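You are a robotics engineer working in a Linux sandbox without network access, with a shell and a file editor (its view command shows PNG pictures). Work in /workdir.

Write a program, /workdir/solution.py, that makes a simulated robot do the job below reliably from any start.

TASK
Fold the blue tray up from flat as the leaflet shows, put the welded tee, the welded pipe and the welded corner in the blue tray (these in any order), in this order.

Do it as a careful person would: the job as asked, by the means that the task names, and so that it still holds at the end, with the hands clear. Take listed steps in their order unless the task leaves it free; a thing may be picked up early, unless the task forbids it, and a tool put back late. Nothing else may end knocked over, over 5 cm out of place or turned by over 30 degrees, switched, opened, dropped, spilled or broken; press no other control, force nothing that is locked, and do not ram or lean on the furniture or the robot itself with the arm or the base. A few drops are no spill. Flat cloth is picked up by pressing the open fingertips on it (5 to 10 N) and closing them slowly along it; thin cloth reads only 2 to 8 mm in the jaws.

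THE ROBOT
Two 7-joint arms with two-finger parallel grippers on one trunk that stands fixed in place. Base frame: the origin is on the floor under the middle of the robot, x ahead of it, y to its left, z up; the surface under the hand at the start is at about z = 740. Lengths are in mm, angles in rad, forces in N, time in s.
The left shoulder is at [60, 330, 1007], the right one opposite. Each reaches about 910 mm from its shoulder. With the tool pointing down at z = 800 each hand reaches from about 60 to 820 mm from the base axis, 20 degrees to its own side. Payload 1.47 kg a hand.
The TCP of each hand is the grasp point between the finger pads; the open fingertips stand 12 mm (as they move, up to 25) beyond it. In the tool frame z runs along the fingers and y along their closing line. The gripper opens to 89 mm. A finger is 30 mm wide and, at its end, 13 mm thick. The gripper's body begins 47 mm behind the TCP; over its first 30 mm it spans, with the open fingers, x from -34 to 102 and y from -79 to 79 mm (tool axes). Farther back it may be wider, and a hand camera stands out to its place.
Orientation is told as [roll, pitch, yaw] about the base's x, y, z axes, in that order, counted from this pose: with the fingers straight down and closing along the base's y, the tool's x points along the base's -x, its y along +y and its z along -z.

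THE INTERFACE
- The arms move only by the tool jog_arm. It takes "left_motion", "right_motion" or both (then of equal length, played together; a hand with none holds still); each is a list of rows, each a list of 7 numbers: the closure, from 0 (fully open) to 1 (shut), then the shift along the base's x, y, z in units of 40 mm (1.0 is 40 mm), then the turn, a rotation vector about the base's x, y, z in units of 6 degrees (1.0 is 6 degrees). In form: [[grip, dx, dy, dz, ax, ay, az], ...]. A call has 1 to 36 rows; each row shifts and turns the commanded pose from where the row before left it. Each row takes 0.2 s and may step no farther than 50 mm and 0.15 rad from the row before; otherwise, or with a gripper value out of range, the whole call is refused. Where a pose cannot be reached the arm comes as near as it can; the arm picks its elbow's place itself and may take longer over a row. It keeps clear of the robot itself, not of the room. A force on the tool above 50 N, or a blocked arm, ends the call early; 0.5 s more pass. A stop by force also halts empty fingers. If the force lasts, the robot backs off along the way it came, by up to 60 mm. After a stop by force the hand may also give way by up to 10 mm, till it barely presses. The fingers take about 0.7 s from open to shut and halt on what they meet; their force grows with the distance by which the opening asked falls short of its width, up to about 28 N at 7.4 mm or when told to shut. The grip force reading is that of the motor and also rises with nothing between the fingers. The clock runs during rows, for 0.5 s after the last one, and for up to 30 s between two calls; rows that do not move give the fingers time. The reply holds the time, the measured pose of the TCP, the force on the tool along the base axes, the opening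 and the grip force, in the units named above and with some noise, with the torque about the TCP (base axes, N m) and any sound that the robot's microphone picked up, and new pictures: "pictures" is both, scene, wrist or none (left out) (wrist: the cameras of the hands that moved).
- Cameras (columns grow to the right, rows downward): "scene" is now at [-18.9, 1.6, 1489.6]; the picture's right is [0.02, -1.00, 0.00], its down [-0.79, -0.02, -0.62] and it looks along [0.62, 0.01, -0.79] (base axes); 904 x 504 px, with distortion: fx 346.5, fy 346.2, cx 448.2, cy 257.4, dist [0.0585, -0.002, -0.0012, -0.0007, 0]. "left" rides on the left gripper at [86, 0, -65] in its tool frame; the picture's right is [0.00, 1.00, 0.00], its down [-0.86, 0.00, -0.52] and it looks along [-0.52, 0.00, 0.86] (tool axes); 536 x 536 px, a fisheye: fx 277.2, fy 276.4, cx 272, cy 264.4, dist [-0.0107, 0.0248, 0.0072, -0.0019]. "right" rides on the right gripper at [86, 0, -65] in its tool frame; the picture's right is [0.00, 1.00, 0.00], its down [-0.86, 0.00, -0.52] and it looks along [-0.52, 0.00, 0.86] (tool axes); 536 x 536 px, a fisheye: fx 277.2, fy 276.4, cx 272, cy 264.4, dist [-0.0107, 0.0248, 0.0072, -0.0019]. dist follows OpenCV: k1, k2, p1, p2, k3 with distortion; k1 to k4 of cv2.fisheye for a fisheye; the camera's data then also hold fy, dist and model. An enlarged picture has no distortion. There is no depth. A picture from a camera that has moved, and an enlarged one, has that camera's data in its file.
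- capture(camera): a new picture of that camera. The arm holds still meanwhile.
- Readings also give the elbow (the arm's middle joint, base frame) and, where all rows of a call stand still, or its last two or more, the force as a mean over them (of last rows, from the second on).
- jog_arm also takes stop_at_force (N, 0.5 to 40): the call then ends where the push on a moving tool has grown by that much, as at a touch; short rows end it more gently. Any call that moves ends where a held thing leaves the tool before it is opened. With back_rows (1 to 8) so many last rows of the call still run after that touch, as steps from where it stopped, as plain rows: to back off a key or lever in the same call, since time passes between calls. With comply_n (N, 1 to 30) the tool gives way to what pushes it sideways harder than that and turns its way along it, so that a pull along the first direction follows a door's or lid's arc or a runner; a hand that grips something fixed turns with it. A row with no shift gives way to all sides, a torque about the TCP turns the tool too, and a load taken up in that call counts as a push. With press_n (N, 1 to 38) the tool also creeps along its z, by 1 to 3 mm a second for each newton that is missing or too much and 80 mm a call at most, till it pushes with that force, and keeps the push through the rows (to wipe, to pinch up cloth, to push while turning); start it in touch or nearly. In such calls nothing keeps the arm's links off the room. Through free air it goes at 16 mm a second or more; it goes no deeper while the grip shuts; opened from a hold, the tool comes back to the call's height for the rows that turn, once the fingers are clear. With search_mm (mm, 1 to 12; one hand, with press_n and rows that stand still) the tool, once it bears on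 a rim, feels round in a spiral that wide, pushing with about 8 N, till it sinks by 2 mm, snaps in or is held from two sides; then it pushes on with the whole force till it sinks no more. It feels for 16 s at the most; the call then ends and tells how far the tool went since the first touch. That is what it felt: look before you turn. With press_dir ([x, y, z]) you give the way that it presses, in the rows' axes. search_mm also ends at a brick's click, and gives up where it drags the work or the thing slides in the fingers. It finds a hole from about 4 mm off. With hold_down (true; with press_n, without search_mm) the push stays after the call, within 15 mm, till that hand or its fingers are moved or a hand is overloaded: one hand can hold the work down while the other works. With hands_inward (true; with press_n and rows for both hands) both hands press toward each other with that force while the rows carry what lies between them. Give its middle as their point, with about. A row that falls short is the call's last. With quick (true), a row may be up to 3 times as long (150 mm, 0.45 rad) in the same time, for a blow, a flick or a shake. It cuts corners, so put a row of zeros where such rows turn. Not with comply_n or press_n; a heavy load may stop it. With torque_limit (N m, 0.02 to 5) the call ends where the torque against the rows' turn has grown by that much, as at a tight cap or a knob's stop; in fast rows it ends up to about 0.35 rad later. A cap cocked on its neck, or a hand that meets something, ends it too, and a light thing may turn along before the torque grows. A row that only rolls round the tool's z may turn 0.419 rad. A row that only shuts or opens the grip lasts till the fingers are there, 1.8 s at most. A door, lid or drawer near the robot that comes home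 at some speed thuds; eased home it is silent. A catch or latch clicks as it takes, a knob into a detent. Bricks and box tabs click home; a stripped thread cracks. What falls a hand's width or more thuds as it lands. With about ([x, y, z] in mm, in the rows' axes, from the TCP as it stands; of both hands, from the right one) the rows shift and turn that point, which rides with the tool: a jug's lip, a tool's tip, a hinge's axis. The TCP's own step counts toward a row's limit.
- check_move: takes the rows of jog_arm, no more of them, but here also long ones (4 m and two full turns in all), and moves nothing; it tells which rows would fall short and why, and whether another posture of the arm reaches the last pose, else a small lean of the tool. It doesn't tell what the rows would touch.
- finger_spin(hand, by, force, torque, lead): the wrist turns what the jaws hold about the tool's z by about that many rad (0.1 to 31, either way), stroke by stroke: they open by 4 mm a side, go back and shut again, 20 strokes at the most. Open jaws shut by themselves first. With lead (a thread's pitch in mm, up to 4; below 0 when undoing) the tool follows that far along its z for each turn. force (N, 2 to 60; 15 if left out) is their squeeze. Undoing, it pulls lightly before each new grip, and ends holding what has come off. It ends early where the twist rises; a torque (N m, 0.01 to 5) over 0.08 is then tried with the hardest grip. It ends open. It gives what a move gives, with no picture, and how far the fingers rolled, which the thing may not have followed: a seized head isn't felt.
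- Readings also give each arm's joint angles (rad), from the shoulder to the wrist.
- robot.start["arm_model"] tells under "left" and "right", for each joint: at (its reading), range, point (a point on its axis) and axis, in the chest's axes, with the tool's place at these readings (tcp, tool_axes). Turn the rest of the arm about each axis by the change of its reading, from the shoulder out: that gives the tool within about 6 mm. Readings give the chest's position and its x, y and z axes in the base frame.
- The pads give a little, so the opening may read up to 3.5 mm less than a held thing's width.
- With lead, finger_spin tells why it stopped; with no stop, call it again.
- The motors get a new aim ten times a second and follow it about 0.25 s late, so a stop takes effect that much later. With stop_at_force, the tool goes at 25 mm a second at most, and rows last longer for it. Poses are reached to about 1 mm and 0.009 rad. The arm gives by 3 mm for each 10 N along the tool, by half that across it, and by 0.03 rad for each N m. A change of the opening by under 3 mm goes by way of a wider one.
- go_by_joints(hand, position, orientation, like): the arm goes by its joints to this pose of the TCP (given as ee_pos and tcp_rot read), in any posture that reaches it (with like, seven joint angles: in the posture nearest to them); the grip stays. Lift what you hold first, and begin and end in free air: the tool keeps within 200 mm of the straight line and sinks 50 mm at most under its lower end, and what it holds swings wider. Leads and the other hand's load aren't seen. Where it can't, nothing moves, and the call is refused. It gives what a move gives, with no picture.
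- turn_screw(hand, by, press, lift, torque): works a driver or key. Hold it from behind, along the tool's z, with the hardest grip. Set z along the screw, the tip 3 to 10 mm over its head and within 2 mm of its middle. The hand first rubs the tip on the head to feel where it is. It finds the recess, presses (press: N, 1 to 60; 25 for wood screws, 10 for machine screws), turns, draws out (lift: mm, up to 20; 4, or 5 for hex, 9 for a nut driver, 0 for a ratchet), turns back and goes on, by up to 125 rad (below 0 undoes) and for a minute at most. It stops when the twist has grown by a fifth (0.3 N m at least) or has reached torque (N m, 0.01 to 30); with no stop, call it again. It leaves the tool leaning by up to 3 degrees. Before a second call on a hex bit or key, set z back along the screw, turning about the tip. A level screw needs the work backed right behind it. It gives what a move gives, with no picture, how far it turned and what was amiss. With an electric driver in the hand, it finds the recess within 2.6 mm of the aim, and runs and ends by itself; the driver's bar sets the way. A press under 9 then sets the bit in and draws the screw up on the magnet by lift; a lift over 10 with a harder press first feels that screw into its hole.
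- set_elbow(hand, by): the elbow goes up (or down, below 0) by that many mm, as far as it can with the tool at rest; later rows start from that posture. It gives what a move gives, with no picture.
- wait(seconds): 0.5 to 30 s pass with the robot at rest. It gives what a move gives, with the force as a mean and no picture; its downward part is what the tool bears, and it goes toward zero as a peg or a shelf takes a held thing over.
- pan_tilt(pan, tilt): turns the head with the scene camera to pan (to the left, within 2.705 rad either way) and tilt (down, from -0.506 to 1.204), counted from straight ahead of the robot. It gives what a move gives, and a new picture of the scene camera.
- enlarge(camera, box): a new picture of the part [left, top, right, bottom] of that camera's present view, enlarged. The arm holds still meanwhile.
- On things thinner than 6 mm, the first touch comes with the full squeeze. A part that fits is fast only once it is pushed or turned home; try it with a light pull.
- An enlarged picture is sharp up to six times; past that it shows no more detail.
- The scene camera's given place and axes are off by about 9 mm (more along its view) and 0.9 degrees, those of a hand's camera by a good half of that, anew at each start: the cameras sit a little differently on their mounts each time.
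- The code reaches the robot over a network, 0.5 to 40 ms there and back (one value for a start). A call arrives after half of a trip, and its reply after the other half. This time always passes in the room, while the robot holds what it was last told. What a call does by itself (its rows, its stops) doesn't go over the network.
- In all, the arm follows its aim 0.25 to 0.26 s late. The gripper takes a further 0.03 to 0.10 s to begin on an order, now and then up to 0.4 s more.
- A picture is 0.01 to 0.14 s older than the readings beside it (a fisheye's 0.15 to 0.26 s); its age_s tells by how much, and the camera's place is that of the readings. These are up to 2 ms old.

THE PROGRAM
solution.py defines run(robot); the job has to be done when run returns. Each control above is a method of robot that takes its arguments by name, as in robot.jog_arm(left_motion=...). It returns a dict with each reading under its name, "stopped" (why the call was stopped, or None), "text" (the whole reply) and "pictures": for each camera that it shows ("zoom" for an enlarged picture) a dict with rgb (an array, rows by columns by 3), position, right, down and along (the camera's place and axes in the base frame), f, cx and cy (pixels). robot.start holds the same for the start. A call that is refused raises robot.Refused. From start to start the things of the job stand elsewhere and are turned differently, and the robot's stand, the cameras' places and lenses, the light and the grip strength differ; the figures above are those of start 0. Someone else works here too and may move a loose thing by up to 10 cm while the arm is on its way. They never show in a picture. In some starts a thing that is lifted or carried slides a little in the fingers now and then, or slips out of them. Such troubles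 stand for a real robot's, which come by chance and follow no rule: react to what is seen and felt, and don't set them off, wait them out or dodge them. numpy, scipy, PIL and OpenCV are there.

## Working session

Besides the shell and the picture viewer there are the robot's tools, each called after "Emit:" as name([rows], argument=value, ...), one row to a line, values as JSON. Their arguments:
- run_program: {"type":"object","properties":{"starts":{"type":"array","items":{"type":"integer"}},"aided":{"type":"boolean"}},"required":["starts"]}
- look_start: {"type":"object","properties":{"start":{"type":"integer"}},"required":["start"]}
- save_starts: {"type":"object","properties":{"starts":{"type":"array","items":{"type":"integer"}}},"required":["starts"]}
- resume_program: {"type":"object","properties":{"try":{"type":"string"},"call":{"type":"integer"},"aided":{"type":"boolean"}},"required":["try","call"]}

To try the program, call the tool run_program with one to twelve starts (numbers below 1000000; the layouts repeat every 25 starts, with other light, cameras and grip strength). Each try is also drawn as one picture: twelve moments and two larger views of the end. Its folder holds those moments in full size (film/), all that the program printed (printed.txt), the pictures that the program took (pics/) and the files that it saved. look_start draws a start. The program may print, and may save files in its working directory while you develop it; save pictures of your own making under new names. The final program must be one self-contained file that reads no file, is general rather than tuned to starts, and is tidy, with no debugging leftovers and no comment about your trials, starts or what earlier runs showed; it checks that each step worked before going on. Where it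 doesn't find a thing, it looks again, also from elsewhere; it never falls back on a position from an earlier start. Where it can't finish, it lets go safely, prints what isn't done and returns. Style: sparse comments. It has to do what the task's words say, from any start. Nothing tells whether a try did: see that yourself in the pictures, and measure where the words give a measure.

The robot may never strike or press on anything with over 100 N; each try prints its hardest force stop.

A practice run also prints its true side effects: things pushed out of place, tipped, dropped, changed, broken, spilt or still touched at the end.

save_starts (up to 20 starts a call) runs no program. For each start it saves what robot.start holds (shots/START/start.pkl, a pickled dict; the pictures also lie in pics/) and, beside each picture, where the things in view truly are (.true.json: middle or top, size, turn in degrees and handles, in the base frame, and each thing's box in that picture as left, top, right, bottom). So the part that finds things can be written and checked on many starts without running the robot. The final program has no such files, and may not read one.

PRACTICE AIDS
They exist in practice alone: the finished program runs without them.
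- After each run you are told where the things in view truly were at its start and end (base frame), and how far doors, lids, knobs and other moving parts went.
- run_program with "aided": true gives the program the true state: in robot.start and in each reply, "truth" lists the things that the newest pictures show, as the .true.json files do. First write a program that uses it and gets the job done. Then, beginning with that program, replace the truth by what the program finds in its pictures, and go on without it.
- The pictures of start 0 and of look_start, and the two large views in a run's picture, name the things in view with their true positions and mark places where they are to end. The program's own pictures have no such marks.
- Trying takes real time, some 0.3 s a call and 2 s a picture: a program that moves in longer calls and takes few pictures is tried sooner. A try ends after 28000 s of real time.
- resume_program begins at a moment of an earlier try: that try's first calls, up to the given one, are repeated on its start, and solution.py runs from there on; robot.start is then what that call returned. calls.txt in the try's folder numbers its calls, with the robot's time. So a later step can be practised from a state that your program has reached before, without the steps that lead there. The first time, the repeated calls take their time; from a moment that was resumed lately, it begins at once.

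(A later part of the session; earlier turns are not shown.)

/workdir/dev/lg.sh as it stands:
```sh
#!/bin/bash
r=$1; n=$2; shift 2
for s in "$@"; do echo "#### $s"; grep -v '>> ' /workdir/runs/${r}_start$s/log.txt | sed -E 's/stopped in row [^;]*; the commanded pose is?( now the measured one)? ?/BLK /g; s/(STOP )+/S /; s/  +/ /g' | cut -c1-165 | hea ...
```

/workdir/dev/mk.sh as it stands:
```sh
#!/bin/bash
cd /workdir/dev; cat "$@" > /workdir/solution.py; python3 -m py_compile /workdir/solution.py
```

View /tmp/tops.png

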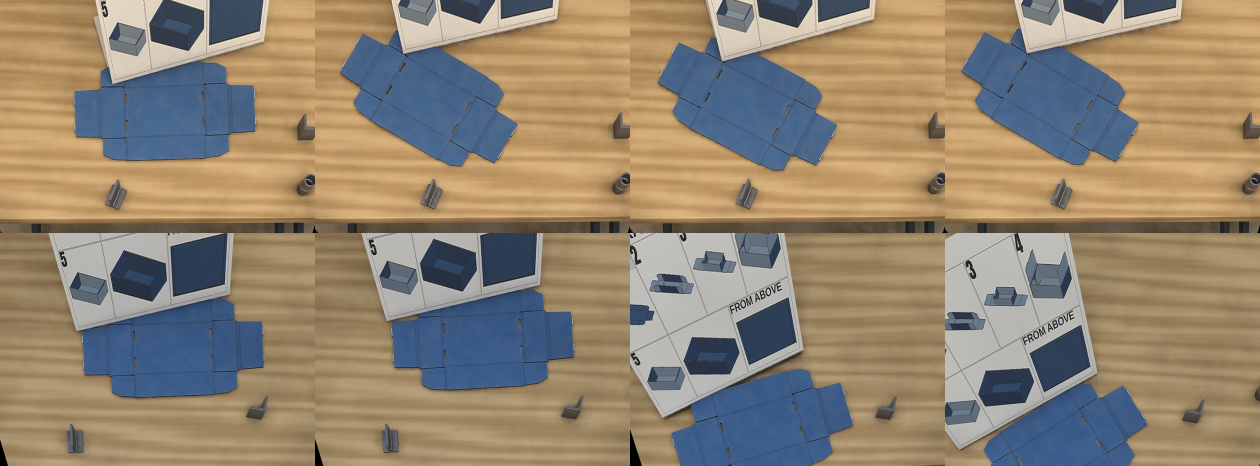

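```bash
cd /workdir; dev/lg.sh 090 300 19 | grep -v 'hand gap' | cut -c1-150 | awk 'NR%2==1 || /==/' | head -26; dev/lg.sh 091 300 19 | grep -E '==|#|free|caught' | cut -c1-130 | head -16; for r in 087 089 090 091 092 093; do for s in 0 4; do [ -d runs/${r}_start$s ] && { echo "-- $r $s"; grep -E '==' runs/${r}_start$s/log.txt | sed -E 's/.*==/==/' | cut -c1-110 | sed -n '1p;$p'; }; done; done
```

```text
#### 19
== 11 t=12 T 659 -18 1 L 789 -79 15 w:41@113 e:45@192 | true T 665 -17 2
20 t=40 s0.7 H [ -96 -100 2] [ 5 -1 20] dy14 F [-11 116 15] [-2 1 2] e10 T 670 -15 1 L 800 -78 15 w:42@114 e:46@192 
89 t=273 s1.0 H [-122 -99 0] [25 0 41] dy33 F [-12 126 13] [-9 1 6] e30 T 662 -16 -1 L 807 -84 18 w:40@134 e:47@194 end slack 6 run 32/30 edge 171
== 109 t=297 T 658 -19 0 L 806 -89 18 w:39@138 e:47@196 | true T 662 -16 -1
132 t=367 s1.0 H [-93 -95 2] [22 -2 37] dy21 F [-11 137 14] [-10 0 5] e23 T 667 -12 -2 L 815 -84 19 w:43@138 e:51@195 
190 t=562 s1.0 H [-113 -90 1] [21 -4 35] dy39 F [-11 143 12] [-17 -2 7] e23 T 661 -14 -3 L 821 -88 22 w:41@148 e:52@196 end slack 1 run 31/30 edge 178
== 211 t=587 T 659 -16 -3 L 823 -95 21 w:39@152 e:50@198 | true T 663 -10 -4
234 t=644 s1.0 H [-89 -86 1] [23 -4 37] dy28 F [-13 132 14] [-8 0 3] e18 T 668 -7 -5 L 830 -85 22 w:42@149 e:54@196 
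301 t=878 s1.0 H [-113 -75 0] [24 1 41] dy53 F [-12 140 12] [-19 2 12] e24 T 662 -7 -7 L 835 -90 24 w:41@156 e:56@197 end slack 3 run 37/35 edge 178
== 322 t=902 T 657 -15 -6 L 834 -101 24 w:40@161 e:55@199 | true T 661 -8 -7
#### 19
== 11 t=12 T 659 -18 1 L 789 -79 15 w:41@112 e:45@192 | true T 665 -17 2
== 69 t=103 T 661 -12 0 L 791 -78 14 w:41@116 e:46@193 | true T 668 -12 0
== 126 t=191 T 659 -6 -2 L 788 -78 12 w:42@119 e:46@194 | true T 666 -5 -2
== 186 t=284 T 655 -4 -2 L 786 -79 12 w:41@124 e:46@195 | true T 662 -3 -3
== 240 t=367 T 656 0 -4 L 787 -79 12 w:43@127 e:48@195 | true T 662 2 -4
== 301 t=461 T 654 1 -5 L 786 -81 12 w:43@130 e:49@196 | true T 660 4 -5
== 365 t=560 T 652 3 -5 L 787 -82 12 w:42@134 e:49@197 | true T 657 5 -6
== 423 t=655 T 653 6 -7 L 789 -84 12 w:43@139 e:51@195 | true T 656 10 -7
== 483 t=742 T 651 8 -8 L 789 -86 12 w:43@142 e:51@196 | true T 655 12 -9
== 541 t=837 T 650 9 -9 L 790 -89 12 w:44@146 e:53@197 | true T 653 13 -10
== 611 t=944 T 650 8 -10 L 794 -94 13 w:46@151 e:55@198 | true T 654 13 -11
== 667 t=1033 T 653 13 -12 L 799 -95 14 w:47@155 e:58@199 | true T 657 18 -12
== 723 t=1126 T 654 19 -14 ear=26 L 806 -96 16 w:52@160 e:64@204 | true T 658 24 -15 ear=26
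== 781 t=1216 T 650 20 -15 ear=26 L 804 -96 16 w:50@161 e:63@204 | true T 654 25 -15 ear=26
== 847 t=1320 T 648 22 -15 ear=26 L 803 -96 16 w:51@174 e:65@203 | true T 653 27 -16 ear=26
-- 087 0
== 11 t=13 T 614 -26 -15 ear=-17 L 749 -85 0 w:17@107 e:21@158 | true T 618 -36 -16
== 11 t=13 T 614 -26 -15 ear=-17 L 749 -85 0 w:17@107 e:21@158 | true T 618 -36 -16
-- 087 4
== 10 t=11 T 569 -12 51 L 767 -30 9 e:2@3 i:13@-85 | true T 574 -3 53
== 101 t=147 T 538 0 59 L 778 -17 9 | true T 538 4 59
-- 089 0
== 11 t=13 T 614 -26 -15 ear=-21 L 750 -85 0 w:16@107 e:20@157 | true T 618 -36 -16
== 202 t=512 T 452 161 -34 L 646 43 -14 | true T 453 161 -35
-- 093 4
== 10 t=13 T 569 -15 52 L 769 -32 10 e:1@6 i:12@-82 | true T 574 -7 54
== 111 t=172 T 537 33 56 L 769 -4 5 | true T 536 38 57
```

```bash
cd /workdir; ls; wc -l src/*.py; cat src/dev.sh src/mk.sh
```

```text
__pycache__
dev
pics
runs
shots
solution.py
src
start0
   248 src/a_base.py
   168 src/b_tray.py
    84 src/c_eyes.py
   270 src/c_see.py
   321 src/d_fold.py
   174 src/d_free.py
    83 src/e_parts.py
   242 src/f_job.py
    14 src/ortho.py
    15 src/rec.py
     3 src/resume.py
     2 src/sub.py
    18 src/t1.py
    11 src/t2.py
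    11 src/t3.py
    13 src/t_load.py
    18 src/x_click.py
     7 src/x_close.py
    50 src/x_fold.py
    44 src/x_jam.py
    77 src/x_job.py
    21 src/x_run.py
    34 src/x_survey.py
    15 src/y_truth.py
    47 src/z_dbg.py
  1990 total
#!/bin/bash
cd /workdir/src; ./mk.sh a_base.py b_tray.py c_see.py c_eyes.py d_fold.py d_free.py e_parts.py f_job.py z_dbg.py y_truth.py x_job.py x_jam.py x_run.py
#!/bin/bash
cd /workdir/src; cat "$@" > /workdir/solution.py; python3 -m py_compile /workdir/solution.py
```

```bash
cd /workdir; cat src/f_job.py; cat src/d_free.py
```

```text
# Half sizes of the rectangles round the blank that have to be free of parts while it is slid and while it is folded.
SLIDING_ROOM = ((170, 205), (105, 320), (210, 110))
FOLDING_ROOM = ((175, 205), (100, 370), (210, 110))
# Freeing the blank is given up after so many pushes without gain, or so many seconds.
PATIENCE, LONGEST = 6, 14000


class Job:
    def __init__(self, robot):
        self.arms = Arms(robot)
        self.eyes = Eyes(self.arms)
        self.tray = self.table = self.leaflet_home = None
        self.parts, self.inside = [], []
        self.locked = set()

    def look(self):
        self.arms.rest(*HANDS)
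        self.tray = self.eyes.measure(self.tray)

    def glance(self):
        """Finds the flat blank, the table and the leaflet in pictures of one moment."""
        self.arms.rest(*HANDS)
        self.tray = self.eyes.calibrate(self.eyes.search(Tray(0, 0, 0)), roving=())
        self.table = Table(self.eyes.wide())

    def survey(self):
        """Finds the table, the leaflet and the parts that are not in the tray."""
        self.look()
        self.table = Table(self.eyes.wide())
        missing = [name for name in PRISMS if all(name != part.name for part in self.inside)]
        self.parts = self.eyes.find_parts(self.table, self.things(), missing)

    def things(self, *parts):
        return [self.tray, *parts] + ([self.table.leaflet] if self.table.leaflet else [])

    def attempt(self, step, *args):
        """Runs a step. If it goes wrong, the fingers let go and the hands rise."""
        try:
            step(*args)
            return True
        except Trouble as trouble:
            print(f'{step.__name__}: {trouble}')
            self.arms.withdraw()
            return False

    def caught(self):
        """How deep the blank reaches under the leaflet; None if it lies clear of it."""
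        points = under(self.tray, self.table.leaflet) if self.table.leaflet else ()
        return points[:, 0].max() if len(points) else None

    def tidy_leaflet(self):
        """Puts the leaflet back if freeing the blank has moved it, unless the blank has come to lie in its place."""
        for _ in range(3):
            leaflet, home = self.table.leaflet, self.leaflet_home
            if not (leaflet and home and apart(leaflet, home, 30, 12)):
                return
            if self.caught() is not None:
                self.attempt(Catch(self.arms, self.tray, leaflet).drag, home)
            elif not len(under(self.tray, home)):
                self.attempt(put_back, self.arms, leaflet, home)
            self.glance()

    def free_blank(self):
        """If the blank is caught under the leaflet: draws both nearer and pushes the leaflet back, while that gains."""
        self.glance()
        least, idle, drags = np.inf, 0, 0
        while (depth := self.caught()) is not None:
            leaflet = self.table.leaflet
            home = self.leaflet_home = self.leaflet_home or leaflet
            near = home.shifted(-28 * home.rot[:, 0])
            if depth < least - 3:
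                least, idle = depth, 0
            if idle >= PATIENCE or self.arms.state['clock'] > LONGEST:
                self.tidy_leaflet()
                raise GiveUp('the blank stays caught under the leaflet')
            catch = Catch(self.arms, self.tray, leaflet)
            roomy = leaflet.local(home.centre)[0] > min(depth - 17, 8) and not apart(leaflet, home, 45, 15)
            if drags < 2 and not (roomy and catch.in_reach()):
                self.attempt(catch.drag, near)
                drags += 1
            else:
                self.attempt(catch.push, home)
                idle, drags = idle + 1, 0
            self.glance()
            if not self.table.leaflet:
                raise GiveUp('the leaflet is out of sight and may still hold the blank')
        self.tidy_leaflet()

    def stations(self):
        """The poses through which the blank slides to where both hands can work on it."""
        front = self.table.front(40)
        x = front + 170 if front < 345 else min(front + 110, max(500, front + 85))
        goal, now = vec(max(x, 470), 40, 0), self.tray.pose()
        count = int(max(abs(now[2]) / 12, norm(goal[:2] - now[:2]) / 40)) + 1
        return np.linspace(now, goal, count + 1)

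    def in_the_way(self, place, stations, margin=0):
        rooms = [(station, SLIDING_ROOM) for station in stations] + [(stations[-1], FOLDING_ROOM)]
        return any(np.all(np.abs(Thing(*station).local(place)[:2]) < vec(*half) + margin)
                   for station, halves in rooms for half in halves)

    def parking_place(self, hand, part, stations):
        """The nearest free place out of the blank's way, else one from where the other hand can take the part on."""
        others = cloud(self.things(*[p for p in self.parts if p.name != part.name]))
        places = [place for place in (vec(x, y, TABLE) for x in range(360, 720, 20) for y in range(-610, 611, 20))
                  if self.table.margin(place) > 55 and 330 < norm(place - shoulder(hand)) < 630
                  and norm((others - place)[:, :2]).min() > 65]
        places = ([place for place in places if not self.in_the_way(place, stations, 15)]
                  or [place for place in places if place[1] * SIDE[hand] < -25])
        if not places:
            raise Trouble(f'no room to put the {part.name} aside')
        place = min(places, key=lambda place: norm(place - part.centre))
        swing = heading(place - shoulder(hand)) - heading(part.centre - shoulder(hand))
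        return part.moved(*place[:2], part.yaw + swing)

    def shift_part(self, part, stations=None):
        """Puts a part in the tray, or aside if the blank has stations to pass or the part is too far off for that."""
        hand, others = nearer_hand(part.centre), [p for p in self.parts if p is not part]
        hover(self.arms, hand, part.centre, 130, self.things(*self.parts))
        views = [self.eyes.around(hand, [part.centre], 75, 0.8)]
        part = max(climb(part, views, (4, 2, 1, 0.5)), read_part([part.name], part.centre, views),
                   key=lambda p: likeness(p, views))
        if coverage(part, views) < 0.7:
            raise Trouble(f'the {part.name} is not where it was')
        grasp = plan_grasp(self.arms, hand, part, self.things(*others))
        aside = stations is not None or grasp.lean
        if aside:
            goal = self.parking_place(hand, part, self.stations()[-1:] if stations is None else stations)
        else:
            goal = goal_in_tray(hand, grasp, self.tray, self.inside)
        pick(self.arms, hand, grasp)
        bring(self.arms, hand, grasp, goal, 0 if aside else CARD)
        if not aside:
            self.inside.append(goal)

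    def place_blank(self):
        for _ in range(12):
            self.survey()
            stations = self.stations()
            blocking = [part for part in self.parts if self.in_the_way(part.centre, stations)]
            if blocking:
                self.attempt(self.shift_part, min(blocking, key=lambda part: part.centre[0]), stations)
            elif np.any(np.abs(stations[-1] - stations[0]) > (8, 20, 4)):
                self.attempt(carry, self.arms, self.tray, stations[1:])
                self.tray = self.tray.moved(*stations[-1])
            else:
                return
        raise GiveUp('the blank could not be slid to a place to fold it')

    def close_end(self, hand):
        arms, tray, end, other = self.arms, self.tray, SIDE[hand], OTHER[hand]
        (hold_end if -end in self.locked else brace_ears)(arms, tray, other)
        clicks = arms.clicks
        pinched = (pinch_end if tray.bend['outer', end] > 80 else roll_end)(arms, tray, hand)
        let_go(arms, other)
        if pinched:
            press_home(arms, tray, hand)
        if arms.clicks > clicks:
            self.locked.add(end)
        leave_end(arms, hand)

    def next_fold(self, tried):
        """The step that the tray needs next, with its arguments, and the bends that it should leave."""
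        bend, given = self.tray.bend, (self.arms, self.tray)
        self.locked = {end for end in self.locked if bend['outer', end] > 80}
        ends = [((self.close_end, hand), {(name, end): 90 for name in ('outer', 'strip', 'inner')}, end)
                for hand, end in SIDE.items() if end not in self.locked]
        for step, expected, end in ends:
            if bend['outer', end] > 25:
                return step, expected
        if not self.locked:
            if min(bend['wall', s] for s in SIGNS) < 6:
                return (prise_walls, *given, tried[prise_walls]), {('wall', s): 11 for s in SIGNS}
            for hand, side in SIDE.items():
                if bend['wall', side] < 65:
                    return (raise_wall, *given, hand), {('wall', side): 82}
        for hand, end in SIDE.items():
            sides = [s for s in (-1, 1) if bend['ear', s, end] < (84 if tried[fold_ears] < 6 else 70)]
            if sides:
                return (fold_ears, *given, hand, sides), {('ear', s, end): 90 for s in sides}
        if not self.locked:
            if min(self.tray.flap(e) for e in SIGNS) < 7:
                return (prise_flaps, *given, tried[prise_flaps]), {('inner', e): 13 for e in SIGNS}
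            if min(bend['wall', s] for s in SIGNS) < 79.5 and tried[tuck_walls] < 2:
                return (tuck_walls, *given, 'left', SIGNS), {('wall', s): 82 for s in SIGNS}
        return ends[0][:2] if ends else (None, None)

    def fold(self):
        tried = Counter()
        while True:
            step, expected = self.next_fold(tried)
            if not step:
                return
            tried[step[0]] += 1
            if tried[step[0]] > 8:
                raise GiveUp(f'{step[0].__name__} failed again and again')
            if self.attempt(*step):
                self.tray = self.tray.bent(expected)
            self.look()

    def check_inside(self):
        """Looks down into the tray and notes which parts lie there."""
        hover(self.arms, 'left', self.tray.at(40, 0, 0), 190, self.things())
        view = self.eyes.around('left', self.tray.solids(), 10, 0.8)
        self.inside = read_contents(self.tray, view, self.inside)

    def fill(self):
        for _ in range(12):
            self.survey()
            if self.parts:
                if self.attempt(self.shift_part, min(self.parts, key=lambda part: part.centre[0])):
                    continue
            self.attempt(self.check_inside)
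            if len(self.inside) == len(PRISMS):
                return
        raise GiveUp('not all parts were found and moved')

    def work(self):
        self.arms.rest(*HANDS)
        self.eyes.turn_head(0, 0.9)
        self.free_blank()
        self.tray = self.eyes.calibrate(Tray(*self.tray.pose()))
        self.place_blank()
        self.tidy_leaflet()
        self.tray = self.eyes.calibrate(self.tray)
        self.fold()
        self.fill()


def run(robot):
    job = Job(robot)
    try:
        job.work()
    except (GiveUp, Trouble, robot.Refused) as reason:
        job.arms.withdraw()
        left = ['folding the tray'] * (len(job.locked) < 2)
        left += [f'the {name}' for name in PRISMS if all(name != part.name for part in job.inside)]
        print(f'Not done: {", ".join(left)} ({reason}).')
    with suppress(GiveUp):
        job.arms.rest(*HANDS)


def under(tray, leaflet):
    """The flat blank's rim points that lie behind the leaflet's foot, or nearly so, in the leaflet's axes."""
    points = leaflet.local(Tray(*tray.pose()).points())
    return points[(points[:, 0] > -5) & (np.abs(points[:, 1]) < leaflet.HALF + 5)]


def apart(leaflet, other, mm, degrees):
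    middles = [easel.at(Leaflet.DEPTH / 2, 0, 0) for easel in (leaflet, other)]
    return norm(middles[0] - middles[1]) > mm or abs(leaflet.yaw - other.yaw) > degrees


def between(leaflet, goal):
    """The leaflet at short steps on its way to a goal."""
    count = int(norm((goal.pose() - leaflet.pose()) * (1, 1, 4)) / 6) + 2
    return [leaflet.moved(*pose) for pose in np.linspace(leaflet.pose(), goal.pose(), count)]


class Edge:
    """A hand whose fingers lean toward a yaw, told by the middle of their lowest edge."""

    def __init__(self, arms, hand, yaw, lean, width, camera_above=True):
        self.arms, self.hand, self.yaw, self.grip = arms, hand, yaw, closure(width)
        self.tilt = ry(-lean) @ rz(180 * camera_above) @ DOWN
        self.corner = vec(-15 if camera_above else 15, 0, finger_length(self.grip))

    def pose(self, point, drawn_back=0, turned=0):
        rot = rz(self.yaw + turned) @ self.tilt
        return point - rot @ (self.corner + UP * drawn_back), rot, self.grip

    def where(self):
        place, rot = self.arms.pose(self.hand)
        return place + rot @ self.corner

    def force(self):
        return self.arms.force(self.hand)

    def corrected(self, change):
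        """The way to an aim that changes the force on the edge by so much."""
        step = -0.8 * self.arms.give(self.hand, change)
        place, rot = self.arms.aim[self.hand]
        return [self.pose(place + rot @ self.corner + step * min(1, 12 / (norm(step) + 0.1)))]

    def turning_point(self):
        """A waypoint at which the wrist is halfway round to the pose with the camera above."""
        return vec(540, 330 * SIDE[self.hand], 960), rz(100 * SIDE[self.hand]) @ DOWN, self.grip


def body(pose):
    boxes = [np.stack(np.meshgrid(*(np.linspace(*span, 6) for span in box)), axis=-1) for box in HAND_BODY]
    return pose[0] + np.reshape(boxes, (-1, 3)) @ pose[1].T


class Catch:
    """The blank caught under the leaflet's foot. One hand pins the blank, the other can push the leaflet off it."""
    PUSH, PRESS = 27, 38

    def __init__(self, arms, tray, leaflet):
        self.arms, self.tray, self.leaflet = arms, tray, leaflet
        depths, places, _ = under(tray, leaflet).T
        self.depth, self.line = depths.max(), np.clip(np.average(places, weights=(depths + 6) ** 3), -180, 180)
        self.fence = Edge(arms, nearer_hand(self.post(0, 0)), leaflet.yaw, 35, OPENING)
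        self.pin = None
        spots = {leaflet_spot: self.room(leaflet.at(*leaflet_spot, CARD)) - 0.5 * abs(leaflet_spot[1] - self.line)
                 for leaflet_spot in ((-x, self.line + y) for x in range(150, 280, 10) for y in range(-120, 121, 10))}
        self.spots = [leaflet.at(*spot, CARD) for spot in sorted(spots, key=spots.get, reverse=True)]

    def room(self, spot):
        """How far the blank can creep away under the fingers on a spot."""
        return next((d for d in range(0, 55, 5) if not all(
            self.tray.covers(spot + self.leaflet.rot @ vec(-d, 33 * s, 0)) for s in SIGNS)), 55) or -999

    def post(self, gap, height):
        return self.leaflet.at(-gap, np.clip(self.line, -148, 148), height)

    def bear(self, seconds, changes):
        """Changes the forces on the hands and lets them settle. False if a jolt came between."""
        try:
            self.arms.both({edge.hand: edge.corrected(change) for edge, change in changes}, step=4)
        except Trouble:
            return False
        if self.arms.call('wait', seconds=seconds)['stopped']:
            self.arms.aim.update({edge.hand: self.arms.pose(edge.hand) for edge, _ in changes})
            return False
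        return True

    def way_to(self, spot):
        return [self.pin.pose(spot + (0, aside * SIDE[self.pin.hand], 0), 25 + aside / 2) for aside in (160, 110, 70, 35, 0)]

    def pin_down(self, force, width):
        """Presses on the best spot that the other hand leaves free, and returns it."""
        pin = self.pin = Edge(self.arms, OTHER[self.fence.hand], 0, 33, width, camera_above=False)
        arms, other = self.arms, body(self.arms.pose(self.fence.hand))
        for spot, turned in product(self.spots[:40], (15, 30, 0)):
            pin.yaw = self.leaflet.yaw - turned * SIDE[pin.hand]
            way = self.way_to(spot)
            free = self.room(spot) > 10 and min(clearance(pose, other) for pose in way) > 10
            if free and arms.reaches(pin.hand, *way, pin.pose(spot)):
                arms.move(pin.hand, *way)
                arms.settle(pin.hand)
                with suppress(Trouble):
                    arms.move(pin.hand, pin.pose(spot - arms.give(pin.hand, UP * force)), step=6)
                return spot
        raise Trouble('no place to pin the blank')

    def unpin(self):
        for _ in range(3):
            self.bear(0.5, [(self.pin, UP * 3 - self.pin.force())])
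        for _ in range(3):
            with suppress(Trouble):
                return self.arms.move(self.pin.hand, *self.way_to(vec(*self.pin.where()[:2], TABLE + CARD))[::-1], step=20)

    def drag(self, goal):
        """Slides the blank under the fingertips so that the leaflet, if it comes along, arrives at the goal."""
        spot = self.leaflet.local(self.pin_down(22, 44))
        arms, pin, leaflet = self.arms, self.pin, self.leaflet
        sink = arms.give(pin.hand, UP * 22)
        arms.move(pin.hand, *[pin.pose(easel.at(*spot) - sink, 0, easel.yaw - leaflet.yaw) for easel in between(leaflet, goal)])
        pin.yaw += goal.yaw - leaflet.yaw
        self.unpin()

    def approach(self):
        fence = self.fence
        return fence.turning_point(), fence.pose(self.post(30, 150)), fence.pose(self.post(30, 14))

    def in_reach(self):
        return self.arms.reaches(self.fence.hand, *self.approach(), self.fence.pose(self.post(-self.depth - 20, 14)))

    def push(self, home):
        """Leans on the leaflet's foot till the leaflet, with the blank or without, is a little past its home."""
        arms, fence, axes = self.arms, self.fence, self.leaflet.rot
        arms.move(fence.hand, *self.approach())
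        arms.move(fence.hand, fence.pose(self.post(6, 14)), step=8)
        # Open fingers fold inward under this load; shut ones prop each other.
        self.pin_down(25, 0)
        pin, travel = self.pin, 30 + np.clip(self.leaflet.local(home.centre)[0], 0, max(self.depth, 0))
        until, most = arms.state['clock'] + 900, self.PUSH
        while arms.state['clock'] < until and pin.where()[2] > TABLE - 9:
            force, off = fence.force() @ axes, (fence.where() - self.post(0, 14)) @ axes
            if off[0] > travel:
                break
            push = min(most, 10 - force[0])
            change = vec(-push, 0.5 * off[1], 0.5 * (push + off[2])) - force
            press = np.clip(min(self.PRESS, 16 + most) - pin.force()[2], -10, 10)
            size = max(norm(change), abs(press))
            calm = self.bear(0.5 if size > 5 else 5 if size > 3 else 20, [(fence, axes @ change), (pin, UP * press)])
            most = min(self.PUSH, most + 1) if calm else max(12, most - 6)
        for _ in range(3):
            self.bear(0.5, [(fence, -fence.force()), (pin, UP * (20 - pin.force()[2]))])
        place = fence.where() - axes[:, 0] * 25
        self.unpin()
        arms.move(fence.hand, fence.pose(place), fence.pose(place + UP * 140), fence.turning_point())


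def put_back(arms, leaflet, home):
    """Slides the leaflet, held lightly between its board's side edges."""
    def poses(hand, easel, *spots):
        return [edges[hand].pose(easel.at(x, (Leaflet.HALF + 13 + gap) * SIDE[hand], z), 0, easel.yaw) for x, gap, z in spots]

    edges, ways = {}, {}
    for hand in HANDS:
        for lean in 45, 55, 65:
            edges[hand] = Edge(arms, hand, 0, lean, 0)
            ways[hand] = [edges[hand].turning_point(), *poses(hand, leaflet, (-30, 30, 120), (34, 30, 50))]
            if arms.reaches(hand, *ways[hand], *poses(hand, leaflet, (40, 0, 14))):
                break
    for hand in HANDS:
        arms.move(hand, *ways[hand])
    arms.settle(*HANDS)
    arms.both({hand: poses(hand, leaflet, (34, 25, 14), (34, -6, 14)) for hand in HANDS}, step=6)
    arms.both({hand: [poses(hand, easel, (34, -6, 14))[0] for easel in between(leaflet, home)] + STILL * 2 for hand in HANDS})
    arms.both({hand: poses(hand, home, (34, 15, 16)) for hand in HANDS}, step=4)
    arms.both({hand: poses(hand, home, (34, 25, 60), (-50, 30, 130)) for hand in HANDS})
```

```bash
cd /workdir; cat src/a_base.py; cat src/b_tray.py
```

```text
"""Folds the blue tray from its flat blank and puts the three welded parts in it."""
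import copy
import re
from collections import Counter
from contextlib import suppress
from functools import partial
from itertools import product

import cv2
import numpy as np
from scipy.ndimage import map_coordinates
from scipy.optimize import least_squares
from scipy.spatial.transform import Rotation

HANDS = ('left', 'right')
OTHER = {'left': 'right', 'right': 'left'}
SIDE = {'left': 1, 'right': -1}
DOWN = np.diag([-1.0, 1.0, -1.0])
UP = np.array([0.0, 0.0, 1.0])
STILL = [(None, None, None)]
OPENING = 89.0
TABLE = 740.0
REST = {hand: np.array([440.0, 460.0 * side, 1000.0]) for hand, side in SIDE.items()}
POSTURE = [-1.6, 0.6, 1.6, 2.1, -0.5, 1.2, -2.4]
HAND_BODY = [[(-8, 8), (-81, 81), (-100, -36)], [(-38, 38), (-50, 50), (-260, -47)], [(68, 104), (-16, 16), (-104, -60)],
             [(25, 70), (-6, 6), (-130, -90)], [(-67, -30), (-22, 22), (-145, -95)]]
JOINT_GIVE = np.array([0.5, 0.74, 1.66, 2.08, 5.5, 1.77, 0.0]) * 1e-6


class Trouble(Exception):
    """A step went wrong; the hands have to be freed before anything else is tried."""


class GiveUp(Exception):
    """The job cannot be finished."""


def vec(*values):
    return np.array(values, float)


def sin(degrees):
    return np.sin(np.radians(degrees))


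def cos(degrees):
    return np.cos(np.radians(degrees))


def turn(rotvec):
    return Rotation.from_rotvec(rotvec).as_matrix()


def rx(degrees):
    return turn([np.radians(degrees), 0, 0])


def ry(degrees):
    return turn([0, np.radians(degrees), 0])


def rz(degrees):
    return turn([0, 0, np.radians(degrees)])


def wrap(degrees, period=360):
    return (degrees + period / 2) % period - period / 2


def norm(v):
    return np.linalg.norm(v, axis=-1)


def closure(width):
    return float(np.clip(1 - width / OPENING, 0, 1))


def finger_length(grip):
    """How far the fingertips stand beyond the TCP."""
    return np.interp(grip, [0, 0.125, 0.25, 0.375, 0.5, 0.75, 1], [12.4, 16.3, 19.5, 22, 23.9, 25.3, 24.5])


def tip_at(point, rot, grip, finger=0):
    """The waypoint that puts one finger's inner tip edge (0: the middle between both) at a point."""
    return point - rot @ vec(0, finger * OPENING / 2 * (1 - grip), finger_length(grip)), rot, grip


def shoulder(hand):
    return vec(60, 330 * SIDE[hand], TABLE)


def nearer_hand(place):
    return 'left' if place[1] > 0 else 'right'


def heading(way):
    return np.degrees(np.arctan2(way[1], way[0]))


def wrist_yaw(hand, place, line):
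    """The yaw, within the wrist's range at that place, that makes the fingers close along a heading."""
    return wrap(line + 90 - (middle := heading(place - shoulder(hand)) + 100 * SIDE[hand]), 180) + middle


def clearance(pose, points):
    """How far a hand in that pose stays from the points, and all but its fingers from the table."""
    place, rot, grip = pose
    half = OPENING / 2 * (1 - grip)
    boxes = np.array([[(-15, 15), (-half - 13, half + 13), (-5, finger_length(grip))],
                      [(-12, 12), (-half - 30, half + 30), (-47, -5)], *HAND_BODY])
    local = ((points - place) @ rot)[:, None]
    gap = norm(np.maximum(np.maximum(boxes[..., 0] - local, local - boxes[..., 1]), 0)).min(initial=99)
    return min(gap, place[2] - TABLE + (boxes[2:] * rot[2][:, None]).min(axis=2).sum(axis=1).min())


class Arms:
    """Keeps the readings and the commanded poses, and turns waypoints (place, axes, closure) into rows."""

    def __init__(self, robot):
        self.robot = robot
        self.state = dict(robot.start)
        self.aim = {h: self.pose(h) for h in HANDS}
        self.grip = {h: closure(self.width(h)) for h in HANDS}
        self.clicks = 0

    def call(self, control, **args):
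        try:
            reply = getattr(self.robot, control)(**args)
        except self.robot.Refused as refusal:
            self.aim.update({h: self.pose(h) for h in HANDS})
            raise Trouble(f'{control} was refused: {refusal}') from refusal
        self.state.update(reply)
        self.clicks += sum(line.count('click') for line in reply['text'].split('\n') if line.startswith('heard'))
        return reply

    def pose(self, hand):
        rot = Rotation.from_euler('xyz', self.state[hand + '_tcp_rot']).as_matrix() @ DOWN
        return vec(*self.state[hand + '_ee_pos']), rot

    def force(self, hand):
        return vec(*self.state[hand + '_contact_force'])

    def width(self, hand):
        return self.state[hand + '_gripper_width']

    def joints(self, hand):
        """Point and axis of every joint, from the shoulder out, and the fingertip, in the chest's axes."""
        model = self.state['arm_model'][hand]
        rot, shift, joints = np.eye(3), np.zeros(3), []
        for point, axis, at, now in zip(model['point'], model['axis'], model['at'], self.state[hand + '_joint angles']):
            point, axis = rot @ point + shift, rot @ axis
            joints.append((point, axis))
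            step = turn(axis * (now - at))
            rot, shift = step @ rot, step @ (shift - point) + point
        along = rot @ model['tool_axes'][2]
        return joints, rot @ model['tcp'] + shift + 24 * along, along

    def give(self, hand, force):
        """How far the fingertip yields to a force on it."""
        joints, tip, along = self.joints(hand)
        jacobian = np.array([np.cross(axis, tip - point) for point, axis in joints]).T
        return (jacobian * JOINT_GIVE @ jacobian.T + 0.16 * np.outer(along, along) + 0.04 * np.eye(3)) @ force

    def rows(self, hand, way, step, swing):
        (place, rot), grip = self.aim[hand], self.grip[hand]
        rows = []
        for to_place, to_rot, to_grip in way:
            to_place = place if to_place is None else to_place
            to_rot = rot if to_rot is None else to_rot
            grip = grip if to_grip is None else to_grip
            shift, angle = to_place - place, Rotation.from_matrix(to_rot @ rot.T).as_rotvec()
            count = int(max(1, np.ceil(max(norm(shift) / step, norm(angle) / swing))))
            rows += [[float(v) for v in (grip, *shift / count / 40, *np.degrees(angle) / count / 6)]] * count
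            place, rot = to_place, to_rot
        return rows, (place, rot), grip

    def both(self, ways, step=40, swing=0.14, carrying=False):
        """Plays the hands' waypoints together. False if a carried thing left the fingers."""
        plans = {h: self.rows(h, way, step, swing) for h, way in ways.items()}
        count = max(len(rows) for rows, _, _ in plans.values())
        for hand, (rows, self.aim[hand], self.grip[hand]) in plans.items():
            rows += [[self.grip[hand], 0, 0, 0, 0, 0, 0]] * (count - len(rows))
        for first in range(0, count, 36):
            reply = self.call('jog_arm', **{h + '_motion': plan[0][first:first + 36] for h, plan in plans.items()})
            short = [float(mm) + 60 * float(rad) for mm, rad in re.findall(r'short by ([\d.]+) mm and ([\d.]+) rad', reply['text'])]
            stopped = reply['stopped'] or ('out of reach' if max(short, default=0) > 6 else None)
            if not stopped:
                continue
            self.aim.update({h: self.pose(h) for h in plans})
            if 'left the tool' not in stopped:
                raise Trouble(stopped)
            if carrying:
                return False
            return self.both({h: [(*plan[1], plan[2])] for h, plan in plans.items()}, step, swing)
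        return True

    def move(self, hand, *way, **how):
        return self.both({hand: way}, **how)

    def feel(self, hand, place, force):
        """Goes toward a place till something is touched. Returns how far short of it the hand stopped."""
        rows, self.aim[hand], _ = self.rows(hand, [(place, None, None)], 5, 1)
        reply = self.call('jog_arm', stop_at_force=force, **{hand + '_motion': rows})
        if reply['stopped']:
            self.aim[hand] = self.pose(hand)
        return norm(self.aim[hand][0] - place)

    def reaches(self, hand, *way):
        rows = self.rows(hand, way, 150, 0.5)[0]
        return 'every row is in reach' in self.robot.check_move(**{hand + '_motion': rows})['text']

    def settle(self, *hands):
        """In free air: takes the poses that the hands really have as the commanded ones."""
        self.both({h: STILL * 2 for h in hands})
        self.aim.update({h: self.pose(h) for h in hands})

    def unwind(self, hand, place, rot):
        """Goes to a pose in free air by the joints, into the arm's usual posture."""
        angles = Rotation.from_matrix(rot @ DOWN).as_euler('xyz')
        self.call('go_by_joints', hand=hand, position=place.tolist(), orientation=angles.tolist(), like=POSTURE)
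        self.settle(hand)

    def rest(self, *hands):
        """Puts hands out to the sides, where their cameras look at the middle of the table."""
        for again in range(4):
            for hand in hands:
                side, here = SIDE[hand], self.pose(hand)[0]
                if norm(here - REST[hand]) < 5:
                    continue
                with suppress(Trouble):
                    if here[2] < 1000 or again:
                        upright = rz(60 * again * side) @ DOWN if again else None
                        self.move(hand, (vec(*here[:2], max(here[2], 900)), None, None), (vec(480, 300 * side, 980), upright, 0))
                with suppress(Trouble):
                    self.unwind(hand, REST[hand], rx(-40 * side) @ rz(15 * side) @ DOWN)
        if any(norm(self.pose(hand)[0] - REST[hand]) > 30 for hand in hands):
            raise GiveUp('an arm finds no way back')

    def withdraw(self):
        """Opens the fingers a little and takes both hands straight up, whatever they were doing."""
        for hand in HANDS:
            for _ in range(4):
                place, rot = self.aim[hand] = self.pose(hand)
                if place[2] > TABLE + 125:
                    break
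                with suppress(Trouble):
                    self.move(hand, (None, None, closure(self.width(hand) + 14)), *STILL * 2)
                    self.move(hand, (vec(*place[:2], TABLE + 140), None, None), step=15)


# The blank, in its own axes: x across the tray, y along it. Sides (x) and ends (y) are told by their sign.
HALF_WIDTH, HALF_LENGTH, CARD = 66.5, 108.0, 3.0
WALL, OUTER, STRIP, INNER = 63.0, 63.5, 7.0, 60.5
EAR_HINGE = 105.0
WALL_EDGE = HALF_WIDTH + WALL
FLAP_EDGE = HALF_LENGTH + OUTER + STRIP + INNER
SIGNS = (1, -1)
CREASES = ([('wall', s) for s in SIGNS] + [('ear', s, e) for s in SIGNS for e in SIGNS]
           + [(name, e) for name in ('outer', 'strip', 'inner') for e in SIGNS])


class Thing:
    """Something that lies on the table at x and y, turned by yaw degrees."""

    def __init__(self, x, y, yaw):
        self.centre, self.yaw, self.rot = vec(x, y, TABLE), yaw, rz(yaw)

    def at(self, x, y, z):
        return self.centre + self.rot @ vec(x, y, z)

    def local(self, points):
        return (points - self.centre) @ self.rot

    def moved(self, x, y, yaw):
        other = copy.copy(self)
        Thing.__init__(other, x, y, yaw)
        return other

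    def pose(self):
        return vec(*self.centre[:2], self.yaw)

    def shifted(self, shift):
        return self.moved(*(self.pose() + shift))


class Tray(Thing):
    """The blank, with how far each crease is bent, in degrees."""
    colour, radius = 'blue', 150

    def __init__(self, x, y, yaw, bend=None):
        super().__init__(x, y, yaw)
        self.bend = bend or dict.fromkeys(CREASES, 0.0)

    def flap(self, end):
        """The slope of the inner wall: 0 when flat, 270 when it hangs down inside."""
        return sum(self.bend[name, end] for name in ('outer', 'strip', 'inner'))

    def hidden(self):
        """The creases that are rolled into an end wall; only then does it stay upright."""
        return [c for c in CREASES if c[0] in ('ear', 'strip', 'inner') and self.bend['outer', c[-1]] > 80]

    def bent(self, bend):
        return Tray(*self.centre[:2], self.yaw, {**self.bend, **bend})

    def panels(self):
        """Each panel's origin and its axes: along its crease, away from it, and out of its inner face."""
        x, y, z = self.rot.T

        def hinged(origin, along, out, normal, angle):
            c, s = cos(angle), sin(angle)
            return origin, np.array([along, out * c + normal * s, normal * c - out * s])

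        middle = self.centre + z * CARD / 2
        frames = {('floor',): (middle, self.rot.T)}
        for s in SIGNS:
            origin, axes = frames['wall', s] = hinged(middle + s * HALF_WIDTH * x, y, s * x, z, self.bend['wall', s])
            for e in SIGNS:
                frames['ear', s, e] = hinged(origin + e * EAR_HINGE * y, axes[1], e * y, axes[2], self.bend['ear', s, e])
            origin, axes = middle, np.array([x, s * y, z])
            for name, length in (('outer', HALF_LENGTH), ('strip', OUTER), ('inner', STRIP)):
                origin, axes = frames[name, s] = hinged(origin + length * axes[1], *axes, self.bend[name, s])
        return frames

    def solids(self):
        return [origin + OUTLINES[name[0]] @ axes[:2] for name, (origin, axes) in self.panels().items()]

    def covers(self, point):
        """Whether a point lies well within the flat blank."""
        x, y = np.abs(self.local(point)[:2])
        return (x < WALL_EDGE - 12 and y < 155) or (x < 52 and y < FLAP_EDGE - 12)

    def points(self):
        return np.vstack([origin + RIMS[name[0]][:, :2] @ axes[:2] for name, (origin, axes) in self.panels().items()])


def rim(corners, spacing=6):
    """Points along a polygon's sides, each with the way that its side runs."""
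    corners = np.array(corners, float)
    points = []
    for start, stop in zip(corners, np.roll(corners, -1, axis=0)):
        count = int(norm(stop - start) / spacing)
        points += [[*(start + (stop - start) * (i + 0.5) / count), *(stop - start) / norm(stop - start)]
                   for i in range(count)]
    return np.array(points)


def rectangle(x0, y0, x1, y1):
    return [(x0, y0), (x1, y0), (x1, y1), (x0, y1)]


OUTLINES = {'floor': rectangle(-HALF_WIDTH, -HALF_LENGTH, HALF_WIDTH, HALF_LENGTH),
            'wall': rectangle(-106.3, -1.5, 106.3, WALL),
            'ear': [(3.8, -1.5), (60.9, -1.5), (58.3, 37.5), (45, 62.2), (7.1, 62.2), (3.8, 58.1)],
            'outer': rectangle(-67.3, -1.5, 67.3, OUTER + 1.3),
            'strip': rectangle(-63.3, -1.5, 63.3, STRIP + 1.5),
            'inner': [(-63.3, 0), (63.3, 0), (60, INNER), (-60, INNER)]}
RIMS = {name: rim(corners) for name, corners in OUTLINES.items()}
RIMS['floor'] = np.vstack([rim(rectangle(35.5 * s - 14, 101.5 * e - 2.4, 35.5 * s + 14, 101.5 * e + 2.4)[::-1])
                           for s in SIGNS for e in SIGNS])


# Each part is a prism: its length, the convex pieces of its profile, and the rolls in which it can lie (None: on end).
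PRISMS = {'tee': (56, [rectangle(-20, -18, 20, -12), rectangle(-3, -12, 3, 18)], (0, 119.5, None)),
          'pipe': (40, [[(16.2 * cos(a), 16.2 * sin(a)) for a in range(0, 360, 20)]], (None, 0)),
          'corner': (36, [rectangle(-20, -20, 20, -14), rectangle(-20, -14, -14, 20)], (None, 0, 225))}
LEAVES = {'tee': [(0, 6, 0, 6)], 'corner': [(9, -17, 90, 6), (-17, 9, 0, 6)],
          'pipe': [(0, 0, yaw, 32) for yaw in range(0, 180, 30)]}


class Part(Thing):
    colour, radius = 'steel', 25

    def __init__(self, name, roll, x, y, yaw):
        super().__init__(x, y, yaw)
        self.name, self.roll = name, roll
        self.length, profile, rolls = PRISMS[name]
        self.usual = roll == rolls[0]
        lie = np.eye(3) if roll is None else rx(90) @ rz(roll)
        pieces = [np.array([(*corner, z) for corner in piece for z in (-self.length / 2, self.length / 2)]) @ lie.T
                  for piece in profile]
        low, high = np.vstack(pieces).min(axis=0), np.vstack(pieces).max(axis=0)
        self.pieces = [piece - ((low[0] + high[0]) / 2, 0, low[2]) for piece in pieces]
        self.height = high[2] - low[2]

    def solids(self):
        return [self.centre + piece @ self.rot.T for piece in self.pieces]

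    def points(self):
        shares = np.linspace(0, 1, 5)[:, None, None, None]
        return np.vstack([(shares * s + (1 - shares) * s[:, None]).reshape(-1, 3) for s in self.solids()])

    def grasps(self):
        """Where the fingertips may close on it: the point between them, the heading of their line, the width."""
        if self.roll is None:
            return [(self.at(x, y, self.height - 25), self.yaw + yaw, width) for x, y, yaw, width in LEAVES[self.name]]
        by_ends = self.at(0, 0, 4), self.yaw + 90, self.length
        if self.name == 'corner' and self.roll == 0:
            by_ends = self.at(-8, 0, 4), *by_ends[1:]
        if self.name == 'corner':
            return [by_ends]
        if self.name == 'pipe':
            return [(self.at(0, 0, 5), self.yaw, 32), by_ends]
        return [(self.at(0, 0, 13), self.yaw, 6), by_ends] if self.usual else [by_ends]


class Leaflet(Thing):
    """An easel, told by the middle of its foot. Its board leans back along its x."""
    HALF, DEPTH, SLOPE, LEAN = 210, 193, 297, 27

    def points(self):
        return np.array([self.at(up * sin(self.LEAN), y, up * cos(self.LEAN))
                         for up in np.linspace(0, self.SLOPE, 20) for y in np.linspace(-self.HALF, self.HALF, 29)])

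    def solids(self):
        base = [self.at(self.DEPTH, s * self.HALF, 0) for s in SIGNS]
        return [np.vstack([self.points()[[0, 28, -29, -1]], base])]
```

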